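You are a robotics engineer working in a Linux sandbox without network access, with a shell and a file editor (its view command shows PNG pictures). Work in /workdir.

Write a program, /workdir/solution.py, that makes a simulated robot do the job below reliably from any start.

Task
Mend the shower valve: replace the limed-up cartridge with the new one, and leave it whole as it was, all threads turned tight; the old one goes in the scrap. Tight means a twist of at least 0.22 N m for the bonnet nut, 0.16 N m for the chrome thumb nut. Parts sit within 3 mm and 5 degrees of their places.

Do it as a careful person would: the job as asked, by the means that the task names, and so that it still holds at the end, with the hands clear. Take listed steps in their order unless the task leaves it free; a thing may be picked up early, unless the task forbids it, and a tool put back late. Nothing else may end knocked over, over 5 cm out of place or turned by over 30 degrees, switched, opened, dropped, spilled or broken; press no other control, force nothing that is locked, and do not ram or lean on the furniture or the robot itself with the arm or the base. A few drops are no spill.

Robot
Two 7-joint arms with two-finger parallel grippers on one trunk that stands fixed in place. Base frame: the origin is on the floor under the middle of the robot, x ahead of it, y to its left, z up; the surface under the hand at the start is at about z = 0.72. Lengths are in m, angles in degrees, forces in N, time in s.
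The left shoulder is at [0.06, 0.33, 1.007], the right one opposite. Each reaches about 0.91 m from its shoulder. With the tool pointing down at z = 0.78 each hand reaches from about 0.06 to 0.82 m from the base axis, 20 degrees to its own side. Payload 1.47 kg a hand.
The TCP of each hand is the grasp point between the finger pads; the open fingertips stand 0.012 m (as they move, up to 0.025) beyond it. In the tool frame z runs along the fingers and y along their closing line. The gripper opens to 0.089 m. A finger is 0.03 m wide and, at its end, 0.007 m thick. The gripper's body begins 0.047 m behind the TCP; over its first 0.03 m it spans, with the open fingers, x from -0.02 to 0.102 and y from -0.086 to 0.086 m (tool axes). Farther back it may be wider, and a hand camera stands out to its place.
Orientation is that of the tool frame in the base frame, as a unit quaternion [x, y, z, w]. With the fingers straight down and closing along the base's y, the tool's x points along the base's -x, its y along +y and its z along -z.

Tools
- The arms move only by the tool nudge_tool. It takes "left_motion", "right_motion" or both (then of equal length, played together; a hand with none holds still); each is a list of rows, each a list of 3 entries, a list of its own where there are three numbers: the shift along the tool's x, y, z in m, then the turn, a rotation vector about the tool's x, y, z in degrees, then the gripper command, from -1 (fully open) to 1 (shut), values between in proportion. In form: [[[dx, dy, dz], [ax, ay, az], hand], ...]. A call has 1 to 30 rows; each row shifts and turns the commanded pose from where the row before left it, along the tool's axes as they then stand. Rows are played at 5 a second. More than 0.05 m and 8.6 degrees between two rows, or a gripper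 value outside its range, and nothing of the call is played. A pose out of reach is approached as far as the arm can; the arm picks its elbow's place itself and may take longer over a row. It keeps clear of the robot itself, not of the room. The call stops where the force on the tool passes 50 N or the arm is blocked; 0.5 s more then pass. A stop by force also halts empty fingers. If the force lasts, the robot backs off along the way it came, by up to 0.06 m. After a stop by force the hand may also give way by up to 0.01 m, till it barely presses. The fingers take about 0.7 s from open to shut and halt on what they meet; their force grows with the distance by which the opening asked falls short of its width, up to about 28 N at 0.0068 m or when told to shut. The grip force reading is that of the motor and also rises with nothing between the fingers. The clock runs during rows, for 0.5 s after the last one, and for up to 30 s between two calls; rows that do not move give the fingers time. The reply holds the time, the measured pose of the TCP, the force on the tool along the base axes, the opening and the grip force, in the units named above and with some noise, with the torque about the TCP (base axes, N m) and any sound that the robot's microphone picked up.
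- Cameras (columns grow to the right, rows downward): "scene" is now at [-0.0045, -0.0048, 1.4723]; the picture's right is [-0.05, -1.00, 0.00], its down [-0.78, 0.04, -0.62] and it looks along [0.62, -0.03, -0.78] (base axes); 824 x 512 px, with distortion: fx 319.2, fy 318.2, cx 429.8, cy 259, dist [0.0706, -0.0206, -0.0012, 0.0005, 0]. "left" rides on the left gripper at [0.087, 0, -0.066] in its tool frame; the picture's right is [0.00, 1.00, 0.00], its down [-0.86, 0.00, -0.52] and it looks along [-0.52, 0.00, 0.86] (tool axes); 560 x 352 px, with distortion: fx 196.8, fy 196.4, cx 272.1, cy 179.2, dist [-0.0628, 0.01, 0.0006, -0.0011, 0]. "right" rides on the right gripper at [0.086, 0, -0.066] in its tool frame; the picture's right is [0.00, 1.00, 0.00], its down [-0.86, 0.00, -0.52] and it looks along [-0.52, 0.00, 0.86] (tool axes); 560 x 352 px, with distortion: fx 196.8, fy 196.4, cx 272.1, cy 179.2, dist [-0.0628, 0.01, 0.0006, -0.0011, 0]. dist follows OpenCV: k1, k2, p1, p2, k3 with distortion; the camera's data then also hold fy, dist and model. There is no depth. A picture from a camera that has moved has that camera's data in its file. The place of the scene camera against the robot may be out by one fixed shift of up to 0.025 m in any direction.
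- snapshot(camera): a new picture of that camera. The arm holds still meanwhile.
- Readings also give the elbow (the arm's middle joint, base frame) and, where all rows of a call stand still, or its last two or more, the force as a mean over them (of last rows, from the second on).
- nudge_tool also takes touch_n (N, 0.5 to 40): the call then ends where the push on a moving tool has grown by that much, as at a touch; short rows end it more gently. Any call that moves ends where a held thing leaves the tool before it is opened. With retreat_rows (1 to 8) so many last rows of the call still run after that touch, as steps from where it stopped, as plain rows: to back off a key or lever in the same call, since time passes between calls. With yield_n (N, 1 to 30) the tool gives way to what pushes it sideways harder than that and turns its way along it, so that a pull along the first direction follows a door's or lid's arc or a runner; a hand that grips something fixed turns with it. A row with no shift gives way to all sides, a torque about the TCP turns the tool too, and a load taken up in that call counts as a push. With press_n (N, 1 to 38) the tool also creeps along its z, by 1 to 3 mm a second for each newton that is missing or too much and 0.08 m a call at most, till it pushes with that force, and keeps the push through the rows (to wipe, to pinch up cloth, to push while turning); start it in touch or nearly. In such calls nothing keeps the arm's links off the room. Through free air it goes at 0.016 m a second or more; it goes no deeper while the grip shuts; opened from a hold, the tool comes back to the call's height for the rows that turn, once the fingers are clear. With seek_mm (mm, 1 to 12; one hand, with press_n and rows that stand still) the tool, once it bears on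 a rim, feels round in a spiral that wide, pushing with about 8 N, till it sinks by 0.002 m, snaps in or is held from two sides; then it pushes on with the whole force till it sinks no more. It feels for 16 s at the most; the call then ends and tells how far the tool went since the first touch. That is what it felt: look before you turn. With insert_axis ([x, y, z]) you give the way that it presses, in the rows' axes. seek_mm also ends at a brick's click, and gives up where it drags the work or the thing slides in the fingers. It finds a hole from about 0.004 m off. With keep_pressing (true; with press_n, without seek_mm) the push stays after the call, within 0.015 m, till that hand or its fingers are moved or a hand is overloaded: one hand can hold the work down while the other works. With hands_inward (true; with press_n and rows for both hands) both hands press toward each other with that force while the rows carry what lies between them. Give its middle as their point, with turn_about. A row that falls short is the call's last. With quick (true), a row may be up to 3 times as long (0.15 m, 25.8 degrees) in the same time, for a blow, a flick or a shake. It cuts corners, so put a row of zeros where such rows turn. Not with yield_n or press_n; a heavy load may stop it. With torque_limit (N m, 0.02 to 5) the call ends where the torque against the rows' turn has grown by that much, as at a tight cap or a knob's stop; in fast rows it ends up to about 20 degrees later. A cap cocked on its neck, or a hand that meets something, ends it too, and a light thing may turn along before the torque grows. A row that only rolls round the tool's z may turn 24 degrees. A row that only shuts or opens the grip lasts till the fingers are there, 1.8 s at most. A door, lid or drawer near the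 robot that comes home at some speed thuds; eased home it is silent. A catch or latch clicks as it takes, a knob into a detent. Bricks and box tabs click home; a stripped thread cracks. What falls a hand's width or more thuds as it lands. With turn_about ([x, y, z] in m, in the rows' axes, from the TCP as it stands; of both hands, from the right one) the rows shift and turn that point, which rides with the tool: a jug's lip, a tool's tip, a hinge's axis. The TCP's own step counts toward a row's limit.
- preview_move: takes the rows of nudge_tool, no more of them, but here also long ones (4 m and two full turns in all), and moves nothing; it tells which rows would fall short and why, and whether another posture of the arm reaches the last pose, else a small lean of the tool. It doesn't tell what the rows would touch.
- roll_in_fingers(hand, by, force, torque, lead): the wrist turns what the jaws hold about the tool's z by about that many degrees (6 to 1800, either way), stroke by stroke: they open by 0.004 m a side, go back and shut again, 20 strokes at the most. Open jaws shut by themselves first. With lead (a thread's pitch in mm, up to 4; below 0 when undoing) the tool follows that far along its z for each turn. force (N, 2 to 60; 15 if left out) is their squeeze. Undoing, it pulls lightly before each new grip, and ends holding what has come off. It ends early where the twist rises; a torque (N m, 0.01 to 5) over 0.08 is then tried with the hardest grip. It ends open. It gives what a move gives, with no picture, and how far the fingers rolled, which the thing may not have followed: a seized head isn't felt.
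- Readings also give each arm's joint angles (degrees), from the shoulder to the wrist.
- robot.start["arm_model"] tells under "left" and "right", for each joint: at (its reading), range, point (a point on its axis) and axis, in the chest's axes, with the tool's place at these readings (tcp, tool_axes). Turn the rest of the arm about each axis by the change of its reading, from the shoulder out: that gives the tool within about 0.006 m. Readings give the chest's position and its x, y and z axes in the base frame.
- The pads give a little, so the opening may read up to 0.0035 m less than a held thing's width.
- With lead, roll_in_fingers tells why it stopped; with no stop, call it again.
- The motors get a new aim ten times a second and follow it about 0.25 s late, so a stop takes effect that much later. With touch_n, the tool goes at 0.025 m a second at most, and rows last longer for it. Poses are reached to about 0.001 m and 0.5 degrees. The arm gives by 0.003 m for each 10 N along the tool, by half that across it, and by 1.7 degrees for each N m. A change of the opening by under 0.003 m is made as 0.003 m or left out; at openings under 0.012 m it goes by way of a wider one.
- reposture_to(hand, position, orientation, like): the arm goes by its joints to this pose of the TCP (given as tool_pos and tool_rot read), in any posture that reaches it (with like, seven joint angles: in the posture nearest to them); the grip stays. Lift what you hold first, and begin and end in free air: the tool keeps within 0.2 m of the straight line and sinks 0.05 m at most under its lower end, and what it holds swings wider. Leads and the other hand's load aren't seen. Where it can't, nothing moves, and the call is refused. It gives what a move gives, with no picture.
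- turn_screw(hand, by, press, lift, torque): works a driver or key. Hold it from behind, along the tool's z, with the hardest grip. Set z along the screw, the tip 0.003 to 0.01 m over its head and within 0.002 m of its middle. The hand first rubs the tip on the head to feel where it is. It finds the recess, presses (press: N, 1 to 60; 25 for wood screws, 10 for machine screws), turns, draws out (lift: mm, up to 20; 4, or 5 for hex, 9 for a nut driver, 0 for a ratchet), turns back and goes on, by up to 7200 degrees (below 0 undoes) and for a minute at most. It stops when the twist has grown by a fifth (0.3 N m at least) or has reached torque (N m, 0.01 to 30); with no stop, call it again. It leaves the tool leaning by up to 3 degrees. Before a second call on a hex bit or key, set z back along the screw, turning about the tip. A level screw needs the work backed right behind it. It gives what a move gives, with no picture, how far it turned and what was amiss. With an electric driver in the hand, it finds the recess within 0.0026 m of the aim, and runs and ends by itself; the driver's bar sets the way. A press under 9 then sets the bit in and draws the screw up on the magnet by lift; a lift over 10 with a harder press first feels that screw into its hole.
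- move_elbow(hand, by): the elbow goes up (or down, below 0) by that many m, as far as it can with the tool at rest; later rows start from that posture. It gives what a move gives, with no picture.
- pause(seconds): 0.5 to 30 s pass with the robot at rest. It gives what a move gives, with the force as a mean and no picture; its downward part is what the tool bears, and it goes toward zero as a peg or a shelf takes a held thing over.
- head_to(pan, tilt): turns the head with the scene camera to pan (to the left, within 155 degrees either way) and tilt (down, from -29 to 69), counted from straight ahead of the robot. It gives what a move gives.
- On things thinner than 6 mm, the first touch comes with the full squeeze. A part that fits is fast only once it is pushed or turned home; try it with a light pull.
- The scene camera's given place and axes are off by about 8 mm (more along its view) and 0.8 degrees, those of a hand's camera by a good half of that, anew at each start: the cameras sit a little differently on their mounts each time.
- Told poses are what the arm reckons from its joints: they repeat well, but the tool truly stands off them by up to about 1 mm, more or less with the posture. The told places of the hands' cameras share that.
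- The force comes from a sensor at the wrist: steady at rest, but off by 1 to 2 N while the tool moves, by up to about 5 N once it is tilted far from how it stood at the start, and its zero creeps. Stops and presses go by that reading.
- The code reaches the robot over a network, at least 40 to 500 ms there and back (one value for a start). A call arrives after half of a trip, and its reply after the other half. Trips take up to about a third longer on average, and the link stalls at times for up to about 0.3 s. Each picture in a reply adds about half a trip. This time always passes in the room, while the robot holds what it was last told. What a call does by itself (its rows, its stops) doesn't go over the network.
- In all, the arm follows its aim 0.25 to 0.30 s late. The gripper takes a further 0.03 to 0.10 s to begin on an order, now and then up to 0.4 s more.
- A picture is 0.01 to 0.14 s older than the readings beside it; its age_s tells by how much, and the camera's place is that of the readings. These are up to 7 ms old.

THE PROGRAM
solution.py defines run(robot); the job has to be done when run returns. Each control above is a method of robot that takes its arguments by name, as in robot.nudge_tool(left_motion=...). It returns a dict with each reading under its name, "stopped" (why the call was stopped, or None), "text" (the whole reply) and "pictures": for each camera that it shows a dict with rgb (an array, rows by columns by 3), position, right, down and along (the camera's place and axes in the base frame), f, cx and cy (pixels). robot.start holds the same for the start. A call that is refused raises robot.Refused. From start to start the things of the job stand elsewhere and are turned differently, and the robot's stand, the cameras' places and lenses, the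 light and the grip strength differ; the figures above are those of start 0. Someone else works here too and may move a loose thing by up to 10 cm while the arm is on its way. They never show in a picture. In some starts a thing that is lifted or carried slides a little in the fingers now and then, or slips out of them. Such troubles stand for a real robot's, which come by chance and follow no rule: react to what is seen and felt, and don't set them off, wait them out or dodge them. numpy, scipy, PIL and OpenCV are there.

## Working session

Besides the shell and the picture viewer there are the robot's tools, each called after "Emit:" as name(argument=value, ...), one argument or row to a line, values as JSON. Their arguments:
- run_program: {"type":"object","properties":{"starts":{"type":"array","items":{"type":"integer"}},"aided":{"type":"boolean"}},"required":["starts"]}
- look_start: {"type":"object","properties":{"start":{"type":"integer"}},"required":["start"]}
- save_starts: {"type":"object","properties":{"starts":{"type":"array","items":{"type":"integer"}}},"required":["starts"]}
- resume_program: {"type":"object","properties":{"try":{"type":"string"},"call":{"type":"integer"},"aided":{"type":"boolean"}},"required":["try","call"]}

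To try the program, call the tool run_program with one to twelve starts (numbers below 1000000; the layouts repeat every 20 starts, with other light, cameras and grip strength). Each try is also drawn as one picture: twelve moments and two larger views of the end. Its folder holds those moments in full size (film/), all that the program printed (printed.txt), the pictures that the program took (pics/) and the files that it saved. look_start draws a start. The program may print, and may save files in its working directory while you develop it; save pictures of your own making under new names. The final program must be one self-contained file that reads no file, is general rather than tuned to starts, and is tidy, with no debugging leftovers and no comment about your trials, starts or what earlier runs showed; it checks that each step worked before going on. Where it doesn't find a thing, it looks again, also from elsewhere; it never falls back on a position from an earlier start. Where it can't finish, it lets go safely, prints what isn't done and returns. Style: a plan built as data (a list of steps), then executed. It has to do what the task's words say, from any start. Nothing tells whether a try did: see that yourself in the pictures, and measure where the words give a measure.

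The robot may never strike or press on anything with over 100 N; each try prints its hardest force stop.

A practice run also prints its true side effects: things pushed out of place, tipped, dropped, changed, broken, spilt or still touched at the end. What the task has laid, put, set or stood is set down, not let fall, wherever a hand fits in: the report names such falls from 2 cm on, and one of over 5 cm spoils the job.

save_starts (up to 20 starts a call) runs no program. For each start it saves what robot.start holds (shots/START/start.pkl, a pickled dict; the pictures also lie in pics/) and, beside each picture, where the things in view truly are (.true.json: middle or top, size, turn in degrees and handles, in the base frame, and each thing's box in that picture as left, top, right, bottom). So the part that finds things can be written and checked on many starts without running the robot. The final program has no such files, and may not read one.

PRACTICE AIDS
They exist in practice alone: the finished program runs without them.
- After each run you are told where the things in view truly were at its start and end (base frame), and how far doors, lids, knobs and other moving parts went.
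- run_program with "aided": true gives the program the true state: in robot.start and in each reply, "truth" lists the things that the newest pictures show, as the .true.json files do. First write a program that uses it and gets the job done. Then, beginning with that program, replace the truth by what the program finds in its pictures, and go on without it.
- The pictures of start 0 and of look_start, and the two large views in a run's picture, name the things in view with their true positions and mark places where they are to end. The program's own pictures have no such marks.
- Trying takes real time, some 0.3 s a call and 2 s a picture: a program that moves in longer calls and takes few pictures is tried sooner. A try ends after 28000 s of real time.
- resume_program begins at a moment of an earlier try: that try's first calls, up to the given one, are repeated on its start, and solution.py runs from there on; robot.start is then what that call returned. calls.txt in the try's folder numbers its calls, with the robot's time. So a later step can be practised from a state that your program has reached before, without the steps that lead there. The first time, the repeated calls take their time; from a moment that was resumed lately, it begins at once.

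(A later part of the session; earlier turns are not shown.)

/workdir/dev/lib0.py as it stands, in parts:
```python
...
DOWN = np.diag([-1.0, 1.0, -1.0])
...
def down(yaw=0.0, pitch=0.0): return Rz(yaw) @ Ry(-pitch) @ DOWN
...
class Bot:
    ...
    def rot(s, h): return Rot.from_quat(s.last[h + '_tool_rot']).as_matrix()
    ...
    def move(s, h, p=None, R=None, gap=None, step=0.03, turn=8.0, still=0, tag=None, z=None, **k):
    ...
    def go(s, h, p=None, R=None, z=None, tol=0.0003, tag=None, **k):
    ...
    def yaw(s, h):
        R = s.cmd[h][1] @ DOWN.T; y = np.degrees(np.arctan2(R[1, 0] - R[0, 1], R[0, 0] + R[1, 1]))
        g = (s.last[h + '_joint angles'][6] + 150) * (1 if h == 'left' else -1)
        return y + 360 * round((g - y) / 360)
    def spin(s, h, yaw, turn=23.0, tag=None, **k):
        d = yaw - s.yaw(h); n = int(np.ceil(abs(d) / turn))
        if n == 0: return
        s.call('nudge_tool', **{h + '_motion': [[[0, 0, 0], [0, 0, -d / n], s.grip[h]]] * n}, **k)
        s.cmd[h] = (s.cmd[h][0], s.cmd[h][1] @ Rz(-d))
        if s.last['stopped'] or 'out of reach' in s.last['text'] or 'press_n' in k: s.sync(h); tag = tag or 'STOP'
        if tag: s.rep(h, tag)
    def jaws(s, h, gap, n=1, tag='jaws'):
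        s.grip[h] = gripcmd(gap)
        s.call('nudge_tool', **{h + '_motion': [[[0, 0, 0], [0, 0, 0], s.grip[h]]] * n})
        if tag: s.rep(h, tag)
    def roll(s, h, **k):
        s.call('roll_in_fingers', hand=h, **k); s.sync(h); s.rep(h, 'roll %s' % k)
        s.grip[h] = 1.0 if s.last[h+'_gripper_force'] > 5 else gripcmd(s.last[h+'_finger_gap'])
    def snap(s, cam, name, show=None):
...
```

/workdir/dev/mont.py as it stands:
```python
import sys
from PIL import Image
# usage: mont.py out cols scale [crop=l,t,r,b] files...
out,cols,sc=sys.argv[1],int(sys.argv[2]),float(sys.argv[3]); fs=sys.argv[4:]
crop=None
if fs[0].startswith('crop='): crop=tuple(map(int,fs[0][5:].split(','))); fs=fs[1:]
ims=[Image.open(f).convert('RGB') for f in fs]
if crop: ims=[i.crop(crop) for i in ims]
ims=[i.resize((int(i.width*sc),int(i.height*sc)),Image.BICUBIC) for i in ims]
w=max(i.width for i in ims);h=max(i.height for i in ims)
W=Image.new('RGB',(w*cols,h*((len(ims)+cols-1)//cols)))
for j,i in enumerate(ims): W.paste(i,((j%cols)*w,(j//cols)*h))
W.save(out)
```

Emit:
resume_program(
  try="runs/009_start0",
  call=146,
  aided=true,
)

```text
start 0: the program ran to its end; ended at 866 s after 60 calls; force stops 0; side effects: none; picture: runs/010_start0/film.png
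truly, at the start (base frame, m): new cartridge middle [0.526, -0.301, 0.77], turned -111.0 degrees; face plate middle [0.525, -0.05, 0.814], turned -90.0 degrees; shower handle middle [0.505, -0.05, 0.85], turned -90.0 degrees; chrome thumb nut middle [0.525, 0.01, 0.814], turned -90.0 degrees; chrome thumb nut middle [0.525, -0.11, 0.814], turned -90.0 degrees; scrap top [0.685, 0.31, 0.724], turned -90.0 degrees
truly, at the end (base frame, m): new cartridge middle [0.523, -0.05, 0.806], turned -90.0 degrees; face plate middle [0.586, 0.16, 0.74], turned -90.0 degrees; stop ring middle [0.445, 0.27, 0.725], turned -70.0 degrees; shower handle middle [0.427, 0.163, 0.735], turned -70.0 degrees; bonnet nut middle [0.525, -0.05, 0.789], turned 31.0 degrees; chrome thumb nut middle [0.446, 0.351, 0.727], turned -110.0 degrees; chrome thumb nut middle [0.446, 0.421, 0.727], turned 130.0 degrees; limed-up cartridge middle [0.685, 0.308, 0.774], turned -70.0 degrees; scrap top [0.685, 0.31, 0.724], turned -90.0 degrees; shower valve leaflet middle [0.905, -0.021, 0.853], turned -102.0 degrees; scrap tray middle [0.685, 0.31, 0.735], turned -90.0 degrees
63 0.3092 0.8173 e -0.4 -0.1 19.5 F -0.1 0.4 0.8 T -0.06 -0.02 0.0 g 0.04 0.0 j7 -152.6
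   truth g2 limed-up cartridge [0.685, 0.308, 0.774] [0.035, 0.039, 0.1] y-70.0 t0
#167 over (2) p 0.5249 -0.0497 0.8799 e 0.1 -0.1 -0.1 F -0.5 -0.2 0.4 T 0.04 -0.07 0.01 g 0.0404 0.0 j7 -127.0
#173 at new (2) p 0.5283 -0.3014 0.8144 e -0.1 -0.0 -20.8 F -0.3 -0.3 0.1 T 0.06 -0.04 0.01 g 0.0404 0.0 j7 -134.9
#175 jaws p 0.5282 -0.3014 0.8143 e -0.1 -0.0 -20.8 F -0.7 -0.7 0.3 T 0.09 -0.09 0.01 g 0.01 28.0 j7 -134.9
#176 up p 0.5272 -0.302 0.9295 e 0.0 0.0 -20.9 F -0.4 -0.2 -0.8 T 0.03 -0.06 0.0 g 0.01 28.3 j7 -150.5
#180 over (2) p 0.5256 -0.0495 0.8901 e -0.1 -0.2 -0.2 F -0.6 -0.3 -0.7 T 0.05 -0.09 0.0 g 0.01 28.4 j7 -126.8
   truth g5 new cartridge [0.524, -0.049, 0.846] [0.035, 0.039, 0.1] y-90.0 t0
#182 insert p 0.5253 -0.0498 0.8505 e -0.1 -0.1 -0.2 F -0.5 -0.3 0.2 T 0.03 -0.06 0.01 g 0.01 28.1 j7 -124.6
    >> stopped in row 21 (right hand): touch
   truth g6 new cartridge [0.523, -0.05, 0.806] [0.035, 0.039, 0.1] y-90.0 t0
#184 insert p 0.5254 -0.0499 0.8505 e -0.1 -0.1 -0.2 F -3.3 -2.9 8.1 T 0.01 0.06 0.03 g 0.01 27.6 j7 -124.6
   truth g7 new cartridge [0.524, -0.05, 0.806] [0.035, 0.039, 0.1] y-90.0 t0
#186 jaws p 0.5252 -0.05 0.8505 e -0.1 -0.1 -0.2 F -0.6 -0.3 0.3 T 0.05 -0.09 0.01 g 0.04 0.0 j7 -124.5
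   truth g8 new cartridge [0.523, -0.05, 0.806] [0.035, 0.039, 0.1] y-90.0 t0
#192 at bonnet (1) p 0.5654 0.3908 0.7607 e 0.4 0.1 20.0 F -0.2 -0.1 0.7 T 0.02 -0.04 -0.01 g 0.0699 0.1 j7 -161.0
#193 jaws p 0.5654 0.3908 0.7606 e 0.4 0.1 20.0 F -0.1 -0.2 0.7 T 0.05 -0.01 -0.02 g 0.0532 28.1 j7 -161.1
#200 over (2) p 0.5254 -0.0497 0.8997 e -0.2 0.1 -60.3 F -0.3 0.3 -1.2 T -0.03 -0.04 -0.02 g 0.0532 28.0 j7 152.1
   truth h0 bonnet nut [0.526, -0.049, 0.874] [0.053, 0.053, 0.029] y30.0 t0
#202 low (0) p 0.5254 -0.0499 0.8349 e 0.2 -0.0 -60.1 F -0.2 0.6 -0.9 T -0.09 -0.02 -0.02 g 0.0532 27.9 j7 151.1
#203 on thread p 0.5244 -0.0503 0.8199 e -0.1 0.1 -60.3 F -1.2 -0.5 -0.4 T -0.09 0.01 0.04 g 0.0532 28.0 j7 150.8
    >> stopped in row 16 (left hand): touch
   truth h1 bonnet nut [0.525, -0.05, 0.793] [0.053, 0.053, 0.029] y30.0 t0
#205 roll {'by': 1800, 'force': 30, 'lead': 1.5, 'torque': 0.3} p 0.5234 -0.0502 0.8181 e -0.2 0.0 -178.1 F -0.2 0.0 0.5 T 0.0 -0.03 -0.02 g 0.0668 0.1 j7 43.3
    >> fingers rolled: 1055.0 | strokes: 8 | stopped: the twist at the wrist rose to the torque asked for
   truth h2 bonnet nut [0.525, -0.05, 0.789] [0.053, 0.053, 0.029] y31.0 t0
```

```bash
cd /workdir; R=runs/010_start0; head -26 $R/printed.txt; python3 dev/mont.py pics/a.png 4 1.4 crop=140,60,420,352 $R/g[134568].png $R/h[12].png
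```

```text
#147 at stem (0) p 0.5251 -0.0501 0.8498 e -0.0 0.2 -0.3 F 0.0 -0.3 1.0 T 0.05 -0.01 -0.02 g 0.03 0.0 j7 -130.8
#148 jaws p 0.5248 -0.0498 0.8494 e 0.0 -0.3 -0.3 F -0.3 0.0 0.7 T 0.0 -0.04 -0.01 g 0.01 28.4 j7 -130.5
   truth g0 limed-up cartridge [0.523, -0.05, 0.806] [0.035, 0.039, 0.1] y-90.0 t0
#150 pull p 0.5246 -0.0506 0.8517 e 0.1 -0.3 -0.3 F 0.0 0.3 0.0 T 0.0 -0.01 -0.01 g 0.01 28.2 j7 -130.5
#151 pull p 0.5245 -0.0506 0.8534 e 0.0 -0.3 -0.3 F -0.2 0.3 -0.5 T -0.01 -0.03 -0.01 g 0.01 27.9 j7 -130.5
#152 pull p 0.5244 -0.0506 0.8581 e 0.0 -0.3 -0.3 F -0.2 0.2 0.0 T -0.02 -0.03 -0.01 g 0.01 27.9 j7 -130.6
#153 pull p 0.5246 -0.0507 0.8625 e 0.0 -0.3 -0.3 F -0.2 0.4 -0.2 T -0.04 -0.02 -0.01 g 0.01 28.2 j7 -130.8
#154 pull p 0.5252 -0.0505 0.8689 e 0.0 -0.3 -0.3 F -0.3 0.4 -0.2 T -0.07 -0.04 -0.01 g 0.01 27.6 j7 -131.0
#155 pull p 0.525 -0.0502 0.8743 e 0.0 -0.3 -0.3 F -0.3 0.4 -0.2 T -0.06 -0.05 0.0 g 0.01 28.1 j7 -131.1
#156 up p 0.5249 -0.0501 0.9306 e 0.0 -0.3 -0.3 F -0.5 0.0 -0.4 T 0.0 -0.06 0.0 g 0.01 28.3 j7 -132.3
   truth g1 limed-up cartridge [0.523, -0.05, 0.888] [0.035, 0.039, 0.1] y-90.0 t0
#160 set p 0.6863 0.3092 0.8174 e -0.4 -0.1 19.5 F -0.1 0.4 1.1 T -0.04 -0.02 0.0 g 0.01 27.9 j7 -152.6
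    >> stopped in row 21 (left hand): touch
#161 jaws p 0.6863 0.3092 0.8173 e -0.4 -0.1 19.5 F -0.1 0.4 0.8 T -0.06 -0.02 0.0 g 0.04 0.0 j7 -152.6
   truth g2 limed-up cartridge [0.685, 0.308, 0.774] [0.035, 0.039, 0.1] y-70.0 t0
#167 over (2) p 0.5249 -0.0497 0.8799 e 0.1 -0.1 -0.1 F -0.5 -0.2 0.4 T 0.04 -0.07 0.01 g 0.0404 0.0 j7 -127.0
#173 at new (2) p 0.5283 -0.3014 0.8144 e -0.1 -0.0 -20.8 F -0.3 -0.3 0.1 T 0.06 -0.04 0.01 g 0.0404 0.0 j7 -134.9
#175 jaws p 0.5282 -0.3014 0.8143 e -0.1 -0.0 -20.8 F -0.7 -0.7 0.3 T 0.09 -0.09 0.01 g 0.01 28.0 j7 -134.9
#176 up p 0.5272 -0.302 0.9295 e 0.0 0.0 -20.9 F -0.4 -0.2 -0.8 T 0.03 -0.06 0.0 g 0.01 28.3 j7 -150.5
#180 over (2) p 0.5256 -0.0495 0.8901 e -0.1 -0.2 -0.2 F -0.6 -0.3 -0.7 T 0.05 -0.09 0.0 g 0.01 28.4 j7 -126.8
   truth g5 new cartridge [0.524, -0.049, 0.846] [0.035, 0.039, 0.1] y-90.0 t0
#182 insert p 0.5253 -0.0498 0.8505 e -0.1 -0.1 -0.2 F -0.5 -0.3 0.2 T 0.03 -0.06 0.01 g 0.01 28.1 j7 -124.6
    >> stopped in row 21 (right hand): touch
   truth g6 new cartridge [0.523, -0.05, 0.806] [0.035, 0.039, 0.1] y-90.0 t0
#184 insert p 0.5254 -0.0499 0.8505 e -0.1 -0.1 -0.2 F -3.3 -2.9 8.1 T 0.01 0.06 0.03 g 0.01 27.6 j7 -124.6
   truth g7 new cartridge [0.524, -0.05, 0.806] [0.035, 0.039, 0.1] y-90.0 t0
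```

View /workdir/pics/a.png

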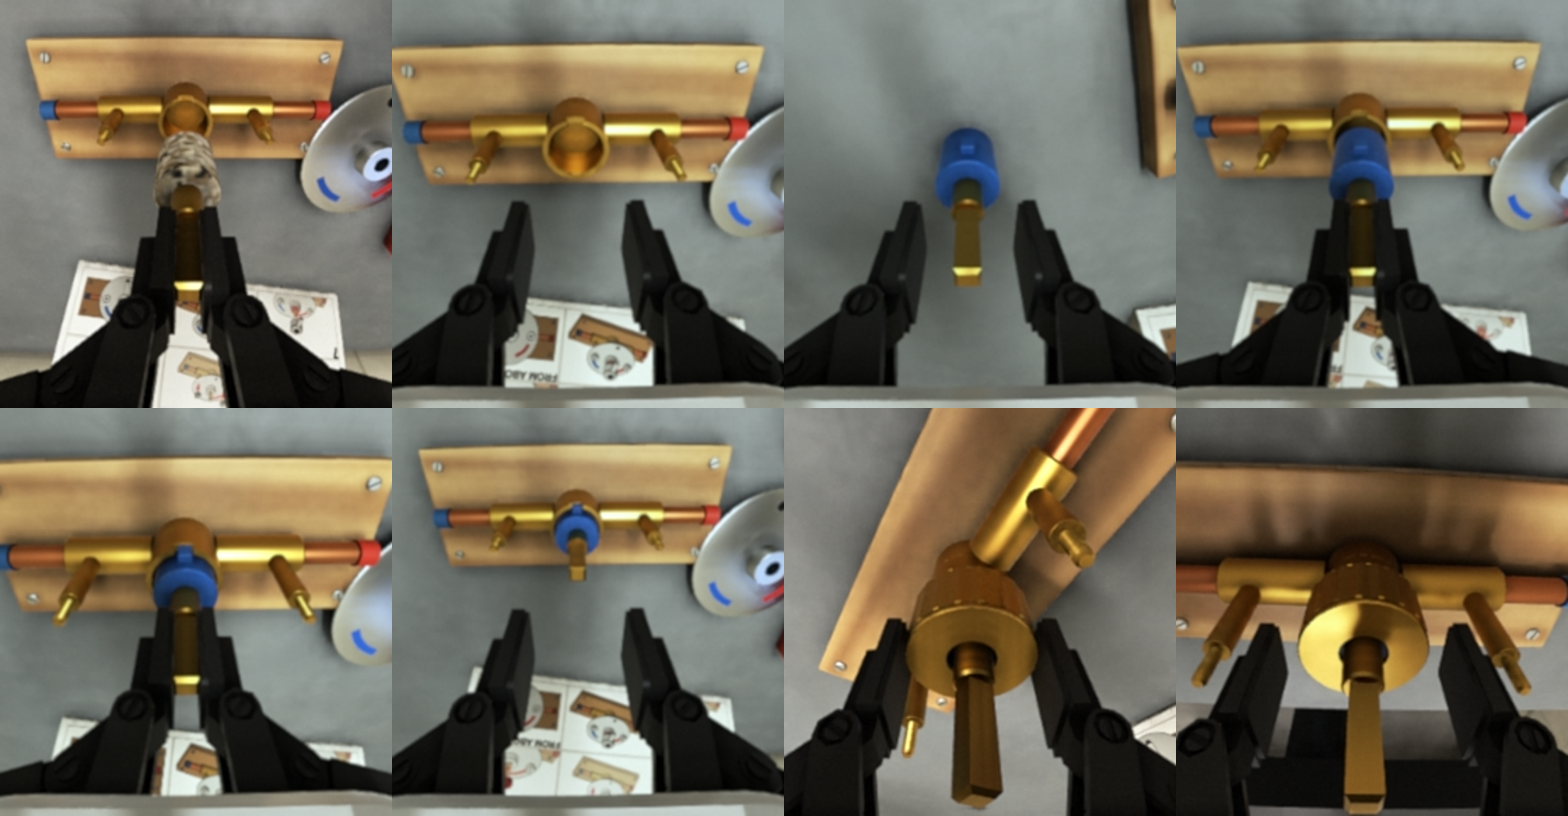

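```bash
cd /workdir/dev && cat > e9.py <<'EOF'
def twist(b,h,n=6,d=2.0):
    b.jaws(h,0,3)
    for i in range(n):
        b.spin(h,b.yaw(h)-d); b.jaws(h,0,3,tag='tw')
        if abs(b.last[h+'_wrist_torque'][2])>0.3: break
def run(robot):
    b = Bot(robot); b.n=206
    h='left'
    V=np.array([0.525,-0.05])
    b.go(h,[*V,0.818],down(182),tag='at bonnet')
    twist(b,h,8,0.5)
    b.jaws(h,0.07)
    b.snap(h,'i0','bonnet')
    b.move(h,z=0.92); b.spin(h,0)
    b.move(h,[0.586,0.16,0.92],down(0),gap=0.055)
    b.go(h,[0.586,0.159,0.765],tag='at plate')
    b.jaws(h,0)
    b.move(h,z=0.92,step=0.015)
    b.move(h,[*V,0.92])
    b.go(h,z=0.90,tag='over')
    b.snap(h,'i1','plate')
    b.move(h,z=0.86,step=0.003,touch_n=3,tag='down')
    b.move(h,z=0.83,step=0.001,touch_n=4,tag='seat')
    b.snap(h,'i2','plate')
    b.jaws(h,0.055)
    b.move(h,z=0.92)
    b.snap(h,'i3','plate')
    for xy,sy,off in (([0.446,0.351],0.06,0.0),([0.446,0.421],-0.06,0.001)):
        b.spin(h,40)
        b.move(h,[*xy,0.92],down(40),gap=0.04)
        b.go(h,[*xy,0.7465],tag='at nut')
        b.jaws(h,0)
        b.move(h,z=0.92)
        b.move(h,[V[0],V[1]+sy,0.92])
        b.spin(h,300)
        b.go(h,[V[0]+off,V[1]+sy,0.852],down(300),tag='over')
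        b.snap(h,'j0%d'%(sy>0),'thumb')
        b.move(h,z=0.832,step=0.001,touch_n=3,tag='on thread')
        b.snap(h,'j1%d'%(sy>0),'thumb')
        for i in range(5):
            b.roll(h,by=1800,force=20,lead=1.0,torque=0.22)
            b.snap(h,'j2%d'%(sy>0),'thumb')
            if 'stopped' in b.last['text']: break
        twist(b,h,8,0.5)
        b.jaws(h,0.04)
        b.move(h,z=0.92)
    b.spin(h,20)
    b.move(h,[0.445,0.27,0.92],down(20),gap=0.05)
    b.go(h,z=0.7462,tag='at ring'); b.jaws(h,0)
    b.move(h,z=0.92); b.move(h,[*V,0.92],down(0)); b.go(h,z=0.89,tag='over')
    b.snap(h,'k0','ring')
    b.move(h,z=0.848,step=0.0015,touch_n=3,tag='ring on')
    b.snap(h,'k1','ring')
    b.jaws(h,0.05); b.move(h,z=0.92)
    b.move(h,[0.4452,0.1702,0.92],down(20),gap=0.06)
    b.go(h,z=0.7458,tag='at handle'); b.jaws(h,0)
    b.move(h,z=0.92); b.move(h,[*V,0.92],down(0)); b.go(h,z=0.89,tag='over')
    b.snap(h,'k2','handle')
    b.move(h,z=0.858,step=0.0012,touch_n=4,tag='handle on')
    b.snap(h,'k3','handle')
    b.jaws(h,0.06); b.move(h,z=0.95)
    b.snap(h,'k4','')
EOF
cat lib0.py e9.py > ../solution.py; tail -2 ../runs/010_start0/calls.txt
```

```text
205 866.0 s roll_in_fingers
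206 866.1 s snapshot
```

Emit:
resume_program(
  try="runs/010_start0",
  call=206,
  aided=true,
)

```text
start 0: the program ran to its end; ended at 1353 s after 139 calls; force stops 0; side effects: none; picture: runs/011_start0/film.png
truly, at the start (base frame, m): new cartridge middle [0.526, -0.301, 0.77], turned -111.0 degrees; face plate middle [0.525, -0.05, 0.814], turned -90.0 degrees; shower handle middle [0.505, -0.05, 0.85], turned -90.0 degrees; chrome thumb nut middle [0.525, 0.01, 0.814], turned -90.0 degrees; chrome thumb nut middle [0.525, -0.11, 0.814], turned -90.0 degrees; scrap top [0.685, 0.31, 0.724], turned -90.0 degrees
truly, at the end (base frame, m): face plate middle [0.525, -0.051, 0.814], turned -91.0 degrees; stop ring middle [0.525, -0.05, 0.83], turned -90.0 degrees; shower handle middle [0.505, -0.05, 0.85], turned -90.0 degrees; chrome thumb nut middle [0.525, 0.01, 0.814], turned 145.0 degrees; chrome thumb nut middle [0.525, -0.11, 0.814], turned 64.0 degrees; limed-up cartridge middle [0.685, 0.308, 0.774], turned -70.0 degrees; scrap top [0.685, 0.31, 0.724], turned -90.0 degrees; shower valve leaflet middle [0.905, -0.021, 0.853], turned -102.0 degrees
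g 0.0244 28.6 j7 -91.8
#308 tw p 0.5245 -0.11 0.8389 e 0.3 -0.3 31.5 F -0.1 0.3 1.2 T 0.2 0.04 0.12 g 0.0244 27.5 j7 -92.5
#310 tw p 0.5245 -0.11 0.8389 e 0.2 -0.4 31.2 F -0.1 0.0 1.1 T 0.2 0.03 0.09 g 0.0244 27.8 j7 -92.8
#311 jaws p 0.5245 -0.11 0.8389 e 0.4 -0.5 30.9 F 0.0 0.0 0.7 T 0.01 -0.03 -0.03 g 0.0396 0.0 j7 -93.1
#317 at ring (2) p 0.445 0.2699 0.7463 e -0.0 -0.1 19.7 F -0.2 0.3 0.8 T -0.04 -0.04 -0.03 g 0.0497 0.0 j7 -142.9
#318 jaws p 0.445 0.27 0.7464 e -0.0 -0.1 19.7 F -0.2 0.4 0.8 T -0.04 -0.06 -0.03 g 0.0316 28.0 j7 -142.9
#323 over (2) p 0.5248 -0.0501 0.8898 e 0.0 0.0 -0.2 F 0.2 0.2 0.6 T -0.01 0.02 -0.03 g 0.0316 26.8 j7 -128.1
   truth k0 stop ring [0.525, -0.05, 0.869] [0.032, 0.032, 0.011] y-90.0 t0
#325 ring on p 0.5252 -0.0499 0.8508 e 0.0 0.0 -0.2 F -0.2 0.2 1.4 T -0.03 -0.06 -0.03 g 0.0316 28.9 j7 -126.9
    >> stopped in row 28 (left hand): touch
   truth k1 stop ring [0.525, -0.05, 0.83] [0.032, 0.032, 0.011] y-90.0 t0
#327 jaws p 0.5252 -0.0499 0.8508 e 0.0 0.0 -0.2 F -0.2 0.3 1.1 T -0.03 -0.05 -0.03 g 0.0497 0.0 j7 -126.9
#332 at handle (2) p 0.4451 0.1699 0.7456 e -0.3 0.2 20.1 F 0.1 0.1 1.1 T 0.0 0.0 -0.03 g 0.0595 0.1 j7 -124.2
#333 jaws p 0.4442 0.1703 0.7456 e -0.2 0.2 20.1 F 0.1 0.1 1.0 T 0.04 -0.02 -0.03 g 0.0436 27.7 j7 -124.1
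#339 over (2) p 0.5246 -0.0507 0.89 e 0.1 -0.0 0.1 F -0.2 0.1 -0.5 T 0.0 -0.04 -0.03 g 0.0436 27.9 j7 -127.3
   truth k2 shower handle [0.505, -0.051, 0.879] [0.044, 0.084, 0.03] y-90.0 t0
#341 handle on p 0.5249 -0.0507 0.861 e 0.1 -0.0 0.2 F 0.2 -0.3 1.1 T -0.05 -0.03 -0.02 g 0.0436 28.0 j7 -126.4
    >> stopped in row 27 (left hand): touch
   truth k3 shower handle [0.505, -0.051, 0.85] [0.044, 0.084, 0.03] y-90.0 t0
#343 jaws p 0.5249 -0.0506 0.861 e 0.1 -0.0 0.2 F -0.1 0.2 0.9 T -0.01 -0.03 -0.03 g 0.0601 0.1 j7 -126.4
   truth k4 new cartridge [0.523, -0.05, 0.806] [0.035, 0.039, 0.1] y-90.0 t0; face plate [0.525, -0.051, 0.814] [0.163, 0.164, 0.02] y-91.0 t0; stop ring [0.525, -0.05, 0.83] [0.032, 0.032, 0.011] y-90.0 t0; shower handle [0.505, -0.05, 0.85] [0.044, 0.084, 0.03] y-90.0 t0; bonnet nut [0.525, -0.05, 0.789] [0.053, 0.053, 0.029] y31.0 t0; chrome thumb nut [0.525, 0.01, 0.814] [0.024, 0.024, 0.014] y145.0 t0; chrome thumb nut [0.525, -0.11, 0.814] [0.024, 0.024, 0.014] y64.0 t0; limed-up cartridge [0.685, 0.308, 0.774] [0.035, 0.039, 0.1] y-70.0 t0; scrap [0.685, 0.31, 0.724] [0.14, 0.1] y-90.0 tNone; shower valve leaflet [0.905, -0.021, 0.853] [0.42, 0.193, 0.265] y-102.0 t0
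```

```bash
cd /workdir; R=runs/011_start0; head -86 $R/printed.txt | sed 's/\[0.024, 0.024, 0.014\]//g; s/chrome thumb //g' | cut -c1-190; python3 dev/mont.py pics/a.png 4 1.4 crop=140,60,420,352 $R/i[123].png $R/j[01]0.png $R/k[014].png
```

```text
#207 at bonnet (0) p 0.5248 -0.0502 0.8183 e -0.2 0.1 -178.1 F -0.4 0.1 0.6 T -0.02 -0.05 -0.02 g 0.0668 0.0 j7 43.2
#208 jaws p 0.5247 -0.0501 0.8183 e -0.1 0.0 -178.1 F 0.2 -0.6 0.3 T 0.19 -0.02 -0.01 g 0.0532 28.4 j7 43.1
#210 tw p 0.5247 -0.0501 0.8183 e -0.1 0.0 -178.1 F -0.5 -0.1 0.3 T -0.02 -0.06 0.25 g 0.0532 27.4 j7 43.1
#212 tw p 0.5247 -0.0501 0.8183 e -0.1 0.0 -178.1 F -0.4 -0.2 0.3 T -0.02 -0.06 0.24 g 0.0532 27.7 j7 43.0
#214 tw p 0.5247 -0.0501 0.8183 e -0.1 0.0 -178.9 F -0.5 -0.3 0.4 T -0.01 -0.06 0.37 g 0.0532 27.3 j7 42.5
#215 jaws p 0.5247 -0.0501 0.8182 e -0.1 0.0 -179.3 F -0.4 0.1 0.4 T -0.01 -0.06 -0.02 g 0.0696 0.0 j7 42.0
   truth i0 bonnet nut [0.525, -0.05, 0.789] [0.053, 0.053, 0.029] y31.0 t0
#221 at plate (1) p 0.5855 0.1593 0.765 e -0.3 -0.1 0.2 F -0.4 0.4 0.6 T -0.05 -0.06 -0.02 g 0.0549 0.0 j7 -147.1
#222 jaws p 0.5856 0.1602 0.765 e -0.2 -0.1 0.2 F -0.3 3.1 1.1 T 0.06 -0.03 -0.07 g 0.0412 28.3 j7 -147.1
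#227 over (2) p 0.5255 -0.0503 0.9004 e -0.2 -0.1 0.2 F -0.2 0.4 -1.7 T -0.04 -0.04 -0.02 g 0.0412 28.1 j7 -128.2
   truth i1 face plate [0.526, -0.051, 0.875] [0.163, 0.164, 0.02] y-90.0 t7
#229 down p 0.5248 -0.0508 0.8614 e -0.2 0.0 0.3 F -0.3 0.3 -1.6 T -0.05 -0.03 -0.02 g 0.0408 27.0 j7 -127.0
    >> stopped in row 14 (left hand): touch
#230 seat p 0.5249 -0.0501 0.8515 e -0.2 -0.1 0.2 F -0.3 0.5 -2.0 T 0.01 -0.03 -0.01 g 0.0408 27.4 j7 -126.7
    >> stopped in row 14 (left hand): touch
   truth i2 face plate [0.526, -0.05, 0.826] [0.163, 0.164, 0.02] y-90.0 t4
#232 jaws p 0.5252 -0.0507 0.8515 e -0.2 -0.1 0.2 F 0.2 0.2 0.6 T -0.03 0.03 -0.03 g 0.0543 0.0 j7 -126.7
   truth i3 face plate [0.525, -0.051, 0.815] [0.163, 0.164, 0.02] y-91.0 t0
#239 at nut (2) p 0.4462 0.3506 0.7466 e 0.0 0.1 40.0 F -0.1 0.2 0.7 T -0.02 -0.02 -0.03 g 0.0396 0.1 j7 -139.7
#240 jaws p 0.4461 0.3505 0.7466 e 0.0 0.1 40.0 F 0.0 0.1 0.8 T -0.01 0.0 -0.02 g 0.0241 28.1 j7 -139.6
#245 over (1) p 0.5252 0.0095 0.8517 e 0.2 0.3 -59.9 F -0.3 0.3 0.4 T -0.04 -0.04 -0.02 g 0.0241 27.9 j7 152.8
   truth j01 nut [0.526, 0.01, 0.832]  y150.0 t0; nut [0.446, 0.421, 0.727]  y130.0 t0
#247 on thread p 0.5244 0.009 0.8399 e 0.1 0.3 -59.9 F -0.4 -0.6 0.6 T -0.05 0.02 -0.03 g 0.0241 27.4 j7 152.6
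    >> stopped in row 14 (left hand): touch
   truth j11 nut [0.525, 0.01, 0.82]  y150.0 t0; nut [0.446, 0.421, 0.727]  y130.0 t0
#249 roll {'by': 1800, 'force': 20, 'lead': 1.0, 'torque': 0.22} p 0.5242 0.0099 0.8376 e -0.2 -0.8 -10.2 F -0.1 -0.3 0.6 T 0.05 -0.02 -0.01 g 0.0364 0.0 j7 -138.0
    >> fingers rolled: 1210.0 | strokes: 7
   truth j21 nut [0.525, 0.01, 0.817]  y20.0 t0; nut [0.446, 0.421, 0.727]  y130.0 t0
#251 roll {'by': 1800, 'force': 20, 'lead': 1.0, 'torque': 0.22} p 0.5241 0.0099 0.8363 e -0.8 -0.5 -41.0 F -0.1 0.2 0.6 T -0.03 -0.03 -0.02 g 0.0364 0.1 j7 -167.2
    >> fingers rolled: 930.0 | strokes: 6
   truth j21 nut [0.525, 0.01, 0.815]  y169.0 t0; nut [0.446, 0.421, 0.727]  y130.0 t0
#253 roll {'by': 1800, 'force': 20, 'lead': 1.0, 'torque': 0.22} p 0.524 0.0099 0.8364 e 0.4 0.8 117.1 F -0.2 0.3 0.6 T -0.03 -0.04 -0.02 g 0.0376 0.0 j7 -22.2
    >> fingers rolled: 20.0 | strokes: 2 | stopped: the twist at the wrist rose to the torque asked for
   truth j21 nut [0.525, 0.01, 0.814]  y147.0 t0; nut [0.446, 0.421, 0.727]  y130.0 t0
#255 jaws p 0.524 0.01 0.8364 e 0.4 0.8 117.1 F 0.0 0.6 0.6 T -0.03 0.02 0.08 g 0.0241 27.5 j7 -22.2
#257 tw p 0.524 0.01 0.8364 e 0.4 0.8 116.7 F -0.2 0.3 0.4 T 0.07 -0.11 0.06 g 0.0241 28.5 j7 -22.5
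#259 tw p 0.5239 0.01 0.8364 e 0.4 0.8 116.1 F -0.2 0.2 0.5 T 0.06 -0.09 0.04 g 0.0241 27.7 j7 -22.9
#261 tw p 0.5239 0.01 0.8364 e 0.3 0.9 115.7 F -0.4 0.2 0.6 T 0.04 -0.04 0.16 g 0.0241 28.0 j7 -23.3
#263 tw p 0.5239 0.01 0.8364 e 0.3 0.8 115.2 F -0.2 0.0 0.5 T 0.04 0.02 0.13 g 0.0241 27.6 j7 -23.7
#265 tw p 0.5239 0.0101 0.8364 e 0.3 0.8 114.4 F -0.4 -0.2 0.6 T 0.02 -0.15 0.03 g 0.0244 28.0 j7 -24.5
#267 tw p 0.5239 0.0101 0.8364 e 0.2 0.8 114.1 F -0.2 -0.2 0.6 T 0.04 -0.04 0.17 g 0.0244 28.4 j7 -24.8
#269 tw p 0.5239 0.0101 0.8364 e 0.2 0.8 113.7 F -0.5 -0.2 0.6 T 0.0 -0.07 0.16 g 0.0244 27.5 j7 -25.1
#271 tw p 0.5239 0.0101 0.8364 e 0.2 0.8 112.8 F -0.4 -0.3 0.6 T 0.01 -0.17 0.04 g 0.0244 28.2 j7 -25.8
#272 jaws p 0.5239 0.0101 0.8364 e 0.2 0.8 112.8 F -0.2 -0.2 0.6 T 0.04 -0.04 -0.02 g 0.0396 0.0 j7 -25.8
#277 at nut (1) p 0.4464 0.4209 0.7468 e -0.0 -0.1 39.7 F -0.1 0.2 0.8 T -0.01 -0.03 -0.02 g 0.0396 0.0 j7 -151.1
#278 jaws p 0.4461 0.421 0.7468 e -0.0 -0.1 39.7 F -0.1 0.1 1.1 T 0.0 -0.02 -0.03 g 0.0241 27.8 j7 -151.2
#284 over (2) p 0.5258 -0.1096 0.8518 e 0.0 0.0 -60.3 F 0.1 0.2 0.3 T -0.02 0.01 -0.02 g 0.0241 27.4 j7 157.8
   truth j00 nut [0.525, 0.01, 0.814]  y145.0 t0; nut [0.526, -0.109, 0.832]  y30.0 t0
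#286 on thread p 0.5254 -0.1103 0.8461 e 0.0 0.0 -60.3 F -0.3 -0.6 1.4 T -0.01 0.0 -0.02 g 0.0241 27.9 j7 157.8
    >> stopped in row 9 (left hand): touch
   truth j10 nut [0.525, 0.01, 0.814]  y145.0 t0; nut [0.526, -0.109, 0.826]  y30.0 t0
#288 roll {'by': 1800, 'force': 20, 'lead': 1.0, 'torque': 0.22} p 0.5244 -0.11 0.8401 e 0.3 -0.2 -11.7 F -0.1 -0.1 0.6 T 0.02 -0.03 -0.03 g 0.0364 0.1 j7 -131.8
    >> fingers rolled: 1210.0 | strokes: 7
   truth j20 nut [0.525, 0.01, 0.814]  y145.0 t0; nut [0.525, -0.11, 0.818]  y-101.0 t0
#290 roll {'by': 1800, 'force': 20, 'lead': 1.0, 'torque': 0.22} p 0.524 -0.1101 0.8394 e 0.3 -0.0 -41.6 F 0.0 0.1 0.8 T 0.0 0.0 -0.04 g 0.0372 0.0 j7 -160.2
    >> fingers rolled: 930.0 | strokes: 6
   truth j20 nut [0.525, 0.01, 0.814]  y145.0 t0; nut [0.525, -0.11, 0.815]  y49.0 t0
#292 roll {'by': 1800, 'force': 20, 'lead': 1.0, 'torque': 0.22} p 0.5243 -0.11 0.8391 e 0.1 -0.3 35.2 F -0.1 0.0 0.9 T 0.0 -0.03 -0.04 g 0.0376 0.0 j7 -89.2
    >> fingers rolled: 308.0 | strokes: 4 | stopped: the twist at the wrist rose to the torque asked for
   truth j20 nut [0.525, 0.01, 0.814]  y145.0 t0; nut [0.525, -0.11, 0.814]  y65.0 t0
#294 jaws p 0.5243 -0.11 0.8391 e 0.1 -0.3 35.2 F 0.9 -1.2 1.0 T 0.0 0.0 -0.08 g 0.0241 28.3 j7 -89.2
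#296 tw p 0.5243 -0.11 0.839 e 0.2 -0.3 34.7 F -0.8 1.0 1.7 T -0.03 -0.07 0.14 g 0.0241 28.4 j7 -89.5
#298 tw p 0.5243 -0.11 0.839 e 0.3 -0.3 34.2 F 0.3 -0.8 1.0 T -0.13 -0.12 0.09 g 0.0241 27.5 j7 -89.9
#300 tw p 0.5243 -0.11 0.839 e 0.3 -0.3 33.8 F 0.3 -0.3 1.0 T 0.16 0.06 0.08 g 0.0241 27.6 j7 -90.3
#302 tw p 0.5244 -0.11 0.839 e 0.3 -0.3 33.0 F -0.5 1.1 1.4 T -0.07 -0.04 0.18 g 0.0244 27.9 j7 -91.1
#304 tw p 0.5244 -0.11 0.839 e 0.3 -0.3 32.6 F -0.8 1.1 1.6 T -0.03 -0.02 0.18 g 0.0244 27.9 j7 -91.4
#306 tw p 0.5244 -0.11 0.8389 e 0.3 -0.3 32.2 F -0.7 0.9 1.0 T -0.15 -0.08 0.15 g 0.0244 28.6 j7 -91.8
#308 tw p 0.5245 -0.11 0.8389 e 0.3 -0.3 31.5 F -0.1 0.3 1.2 T 0.2 0.04 0.12 g 0.0244 27.5 j7 -92.5
#310 tw p 0.5245 -0.11 0.8389 e 0.2 -0.4 31.2 F -0.1 0.0 1.1 T 0.2 0.03 0.09 g 0.0244 27.8 j7 -92.8
#311 jaws p 0.5245 -0.11 0.8389 e 0.4 -0.5 30.9 F 0.0 0.0 0.7 T 0.01 -0.03 -0.03 g 0.0396 0.0 j7 -93.1
#317 at ring (2) p 0.445 0.2699 0.7463 e -0.0 -0.1 19.7 F -0.2 0.3 0.8 T -0.04 -0.04 -0.03 g 0.0497 0.0 j7 -142.9
#318 jaws p 0.445 0.27 0.7464 e -0.0 -0.1 19.7 F -0.2 0.4 0.8 T -0.04 -0.06 -0.03 g 0.0316 28.0 j7 -142.9
#323 over (2) p 0.5248 -0.0501 0.8898 e 0.0 0.0 -0.2 F 0.2 0.2 0.6 T -0.01 0.02 -0.03 g 0.0316 26.8 j7 -128.1
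   truth k0 stop ring [0.525, -0.05, 0.869] [0.032, 0.032, 0.011] y-90.0 t0
#325 ring on p 0.5252 -0.0499 0.8508 e 0.0 0.0 -0.2 F -0.2 0.2 1.4 T -0.03 -0.06 -0.03 g 0.0316 28.9 j7 -126.9
    >> stopped in row 28 (left hand): touch
   truth k1 stop ring [0.525, -0.05, 0.83] [0.032, 0.032, 0.011] y-90.0 t0
#327 jaws p 0.5252 -0.0499 0.8508 e 0.0 0.0 -0.2 F -0.2 0.3 1.1 T -0.03 -0.05 -0.03 g 0.0497 0.0 j7 -126.9
#332 at handle (2) p 0.4451 0.1699 0.7456 e -0.3 0.2 20.1 F 0.1 0.1 1.1 T 0.0 0.0 -0.03 g 0.0595 0.1 j7 -124.2
#333 jaws p 0.4442 0.1703 0.7456 e -0.2 0.2 20.1 F 0.1 0.1 1.0 T 0.04 -0.02 -0.03 g 0.0436 27.7 j7 -124.1
#339 over (2) p 0.5246 -0.0507 0.89 e 0.1 -0.0 0.1 F -0.2 0.1 -0.5 T 0.0 -0.04 -0.03 g 0.0436 27.9 j7 -127.3
   truth k2 shower handle [0.505, -0.051, 0.879] [0.044, 0.084, 0.03] y-90.0 t0
#341 handle on p 0.5249 -0.0507 0.861 e 0.1 -0.0 0.2 F 0.2 -0.3 1.1 T -0.05 -0.03 -0.02 g 0.0436 28.0 j7 -126.4
    >> stopped in row 27 (left hand): touch
   truth k3 shower handle [0.505, -0.051, 0.85] [0.044, 0.084, 0.03] y-90.0 t0
#343 jaws p 0.5249 -0.0506 0.861 e 0.1 -0.0 0.2 F -0.1 0.2 0.9 T -0.01 -0.03 -0.03 g 0.0601 0.1 j7 -126.4
```

View /workdir/pics/a.png

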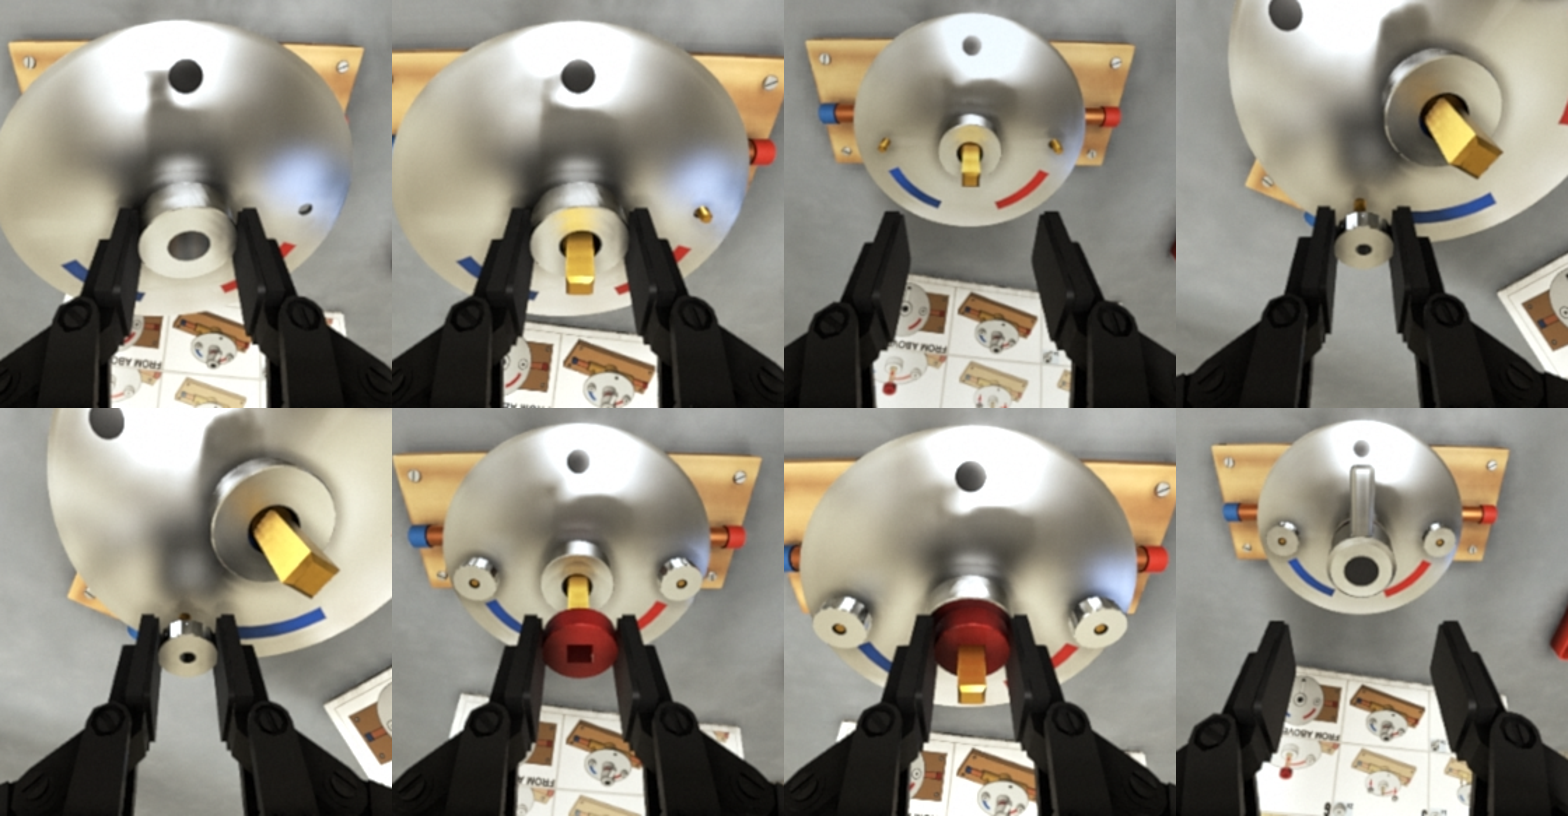

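```bash
cd /workdir/dev && cat > e10.py <<'EOF'
def ty(b):
    t=[x for x in b.last.get('truth',[]) if 'thumb' in x['name'] and x['centre'][1]>-0.05]
    return (t[0]['yaw'],t[0]['centre'][2]) if t else None
def steps(b,h,n,d,tag):
    out=[]
    for i in range(n):
        b.spin(h,b.yaw(h)+d)
        R=b.rot(h)@DOWN.T
        out.append('%.1f:%.2f:%s'%(np.degrees(np.arctan2(R[1,0],R[0,0])),b.last[h+'_wrist_torque'][2],ty(b)[0]))
    print(tag,' '.join(out))
def run(robot):
    b = Bot(robot)
    h='left'
    V=np.array([0.525,-0.05])
    b.move('right',[0.35,-0.4,1.05],down())
    b.move(h,[V[0],V[1]+0.06,0.92],down(90),gap=0.04)
    b.snap(h,'a')
    b.go(h,z=0.834,step=0.015,tag='at nut')
    b.jaws(h,0,3)
    steps(b,h,12,0.5,'undo')
    steps(b,h,8,3,'undo')
    steps(b,h,8,-2,'do')
    steps(b,h,30,-1,'do')
    b.jaws(h,0.04); print(ty(b))
    b.jaws(h,0,3)
    steps(b,h,12,0.5,'undo')
    steps(b,h,6,5,'undo')
    for lim in (0.1,0.15,0.2,0.25,0.3):
        b.spin(h,b.yaw(h)-30,turn=1.0,torque_limit=lim,tag='lim%.2f'%lim); print(ty(b))
        b.jaws(h,0.04,tag=None); b.spin(h,90); b.jaws(h,0,tag=None)
    b.jaws(h,0.04,tag=None); print(ty(b))
EOF
cat lib0.py e10.py > ../solution.py
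```

```text
(no output)
```

Emit:
run_program(
  starts=[0],
  aided=true,
)

```text
start 0: the program ran to its end; ended at 115 s after 105 calls; force stops 0; side effects: none; picture: runs/012_start0/film.png
truly, at the start (base frame, m): new cartridge middle [0.526, -0.301, 0.77], turned -111.0 degrees; face plate middle [0.525, -0.05, 0.814], turned -90.0 degrees; shower handle middle [0.505, -0.05, 0.85], turned -90.0 degrees; chrome thumb nut middle [0.525, 0.01, 0.814], turned -90.0 degrees; chrome thumb nut middle [0.525, -0.11, 0.814], turned -90.0 degrees; scrap top [0.685, 0.31, 0.724], turned -90.0 degrees
truly, at the end (base frame, m): new cartridge middle [0.526, -0.301, 0.77], turned -111.0 degrees; face plate middle [0.525, -0.05, 0.814], turned -90.0 degrees; stop ring middle [0.525, -0.05, 0.83], turned -90.0 degrees; shower handle middle [0.505, -0.05, 0.85], turned -90.0 degrees; chrome thumb nut middle [0.525, 0.01, 0.814], turned -98.0 degrees; chrome thumb nut middle [0.525, -0.11, 0.814], turned -90.0 degrees; scrap top [0.685, 0.31, 0.724], turned -90.0 degrees; scrap tray middle [0.685, 0.31, 0.735], turned -90.0 degrees; shower valve leaflet middle [0.905, -0.021, 0.853], turned -102.0 degrees
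.0 101.8:-0.05:-79.0 104.8:0.00:-76.0 108.0:-0.02:-73.0 110.8:-0.02:-70.0 114.1:-0.02:-67.0 116.9:-0.02:-64.0 119.7:-0.02:-61.0
do 118.4:0.02:-62.0 116.0:0.03:-65.0 114.1:0.03:-66.0 112.2:0.03:-68.0 110.0:0.01:-71.0 108.0:0.01:-72.0 106.0:0.00:-74.0 104.4:0.04:-76.0
do 103.2:0.05:-77.0 102.2:-0.01:-78.0 101.3:0.01:-79.0 100.3:0.06:-80.0 99.4:-0.01:-81.0 98.3:0.10:-82.0 97.4:0.10:-83.0 96.5:0.11:-84.0 95.3:0.11:-85.0 94.3:0.06:-86.0 93.4:0.15:-86.0 92.4:0.09:-87.0 91.5:0.13:-88.0 90.4:0.20:-89.0 89.7:0.18:-90.0 88.4:0.20:-91.0 87.6:0.20:-91.0 86.8:0.23:-92.0 85.5:0.20:-93.0 84.6:0.26:-93.0 83.5:0.25:-94.0 82.8:0.23:-95.0 81.8:0.25:-95.0 80.6:0.32:-96.0 79.6:0.28:-97.0 78.6:0.36:-98.0 77.8:0.35:-98.0 76.8:0.32:-98.0 75.6:0.31:-99.0 74.6:0.32:-99.0
#65 jaws p 0.5252 0.01 0.8344 e 0.2 0.0 74.1 F -0.1 0.2 0.1 T -0.03 -0.02 0.0 g 0.0393 0.0 j7 -75.6
(-99.0, 0.814)
#66 jaws p 0.5244 0.01 0.8342 e 0.2 0.0 74.1 F -3.1 0.8 1.3 T 0.05 0.02 0.03 g 0.0248 28.3 j7 -75.6
undo 74.4:-0.06:-99.0 74.7:-0.07:-99.0 75.0:-0.07:-99.0 76.0:-0.10:-99.0 76.4:-0.04:-99.0 76.8:-0.06:-99.0 77.4:-0.10:-99.0 77.7:-0.09:-99.0 78.4:-0.12:-99.0 78.7:-0.10:-99.0 79.0:-0.09:-99.0 79.8:-0.15:-98.0
undo 84.6:-0.28:-98.0 89.6:-0.22:-93.0 94.5:-0.14:-88.0 100.0:-0.10:-83.0 104.7:-0.06:-78.0 110.1:-0.03:-72.0
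#85 lim0.10 p 0.5241 0.0108 0.8334 e 0.1 -0.2 99.2 F -1.9 0.0 -0.1 T -0.02 -0.06 -0.1 g 0.0241 27.8 j7 -51.4
    >> stopped in row 12 (left hand): the torque grew by the amount asked; the commanded pose is now the measured one
(-82.0, 0.814)
#89 lim0.15 p 0.5243 0.0108 0.8333 e 0.0 -0.2 82.8 F 0.5 0.0 0.0 T 0.0 0.09 0.04 g 0.0248 27.7 j7 -66.5
    >> stopped in row 9 (left hand): the torque grew by the amount asked; the commanded pose is now the measured one
(-89.0, 0.814)
#93 lim0.20 p 0.524 0.0107 0.8335 e 0.1 -0.2 88.2 F 0.3 0.0 0.1 T 0.0 0.13 -0.09 g 0.0241 27.5 j7 -61.4
    >> stopped in row 3 (left hand): the torque grew by the amount asked; the commanded pose is now the measured one
(-91.0, 0.814)
#97 lim0.25 p 0.5242 0.0112 0.8334 e 0.1 -0.2 83.2 F -0.7 0.2 0.0 T -0.03 -0.17 -0.08 g 0.0244 28.0 j7 -66.0
    >> stopped in row 9 (left hand): the torque grew by the amount asked; the commanded pose is now the measured one
(-95.0, 0.814)
#101 lim0.30 p 0.5247 0.0116 0.8334 e 0.1 -0.2 78.1 F 0.3 0.2 0.3 T 0.04 0.01 -0.09 g 0.0244 28.3 j7 -70.5
    >> stopped in row 14 (left hand): the torque grew by the amount asked; the commanded pose is now the measured one
(-98.0, 0.814)
(-98.0, 0.814)
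```

```bash
cd /workdir; ls . dev runs; head -5 runs/012_start0/printed.txt | cut -c1-420; cat dev/lib0.py | wc -l
```

```text
.:
dev
pics
runs
shots
solution.py
start0

dev:
e1.py
e10.py
e2.py
e3.py
e4.py
e5.py
e6.py
e7.py
e8.py
e9.py
lib0.py
mont.py

runs:
002_start4
003_start4
004_start0
005_start0
006_start0
007_start0
008_start0
009_start0
010_start0
011_start0
012_start0
#5 at nut (1) p 0.5249 0.0101 0.8345 e 0.0 0.0 90.2 F 0.1 -0.2 0.2 T 0.03 0.02 0.0 g 0.04 0.0 j7 -60.7
#6 jaws p 0.5241 0.0099 0.8336 e 0.2 0.0 90.0 F -2.0 0.3 0.7 T 0.06 0.1 -0.03 g 0.0241 27.6 j7 -60.7
undo 90.2:-0.12:-90.0 90.4:-0.15:-90.0 91.1:-0.11:-89.0 91.5:-0.16:-89.0 92.3:-0.12:-88.0 92.6:-0.10:-88.0 93.4:-0.08:-87.0 93.7:-0.11:-87.0 94.1:-0.12:-86.0 94.7:-0.13:-86.0 95.1:-0.13:-85.0 95.7:-0.12:-85.0
undo 98.8:-0.03:-82.0 101.8:-0.05:-79.0 104.8:0.00:-76.0 108.0:-0.02:-73.0 110.8:-0.02:-70.0 114.1:-0.02:-67.0 116.9:-0.02:-64.0 119.7:-0.02:-61.0
do 118.4:0.02:-62.0 116.0:0.03:-65.0 114.1:0.03:-66.0 112.2:0.03:-68.0 110.0:0.01:-71.0 108.0:0.01:-72.0 106.0:0.00:-74.0 104.4:0.04:-76.0
95
```

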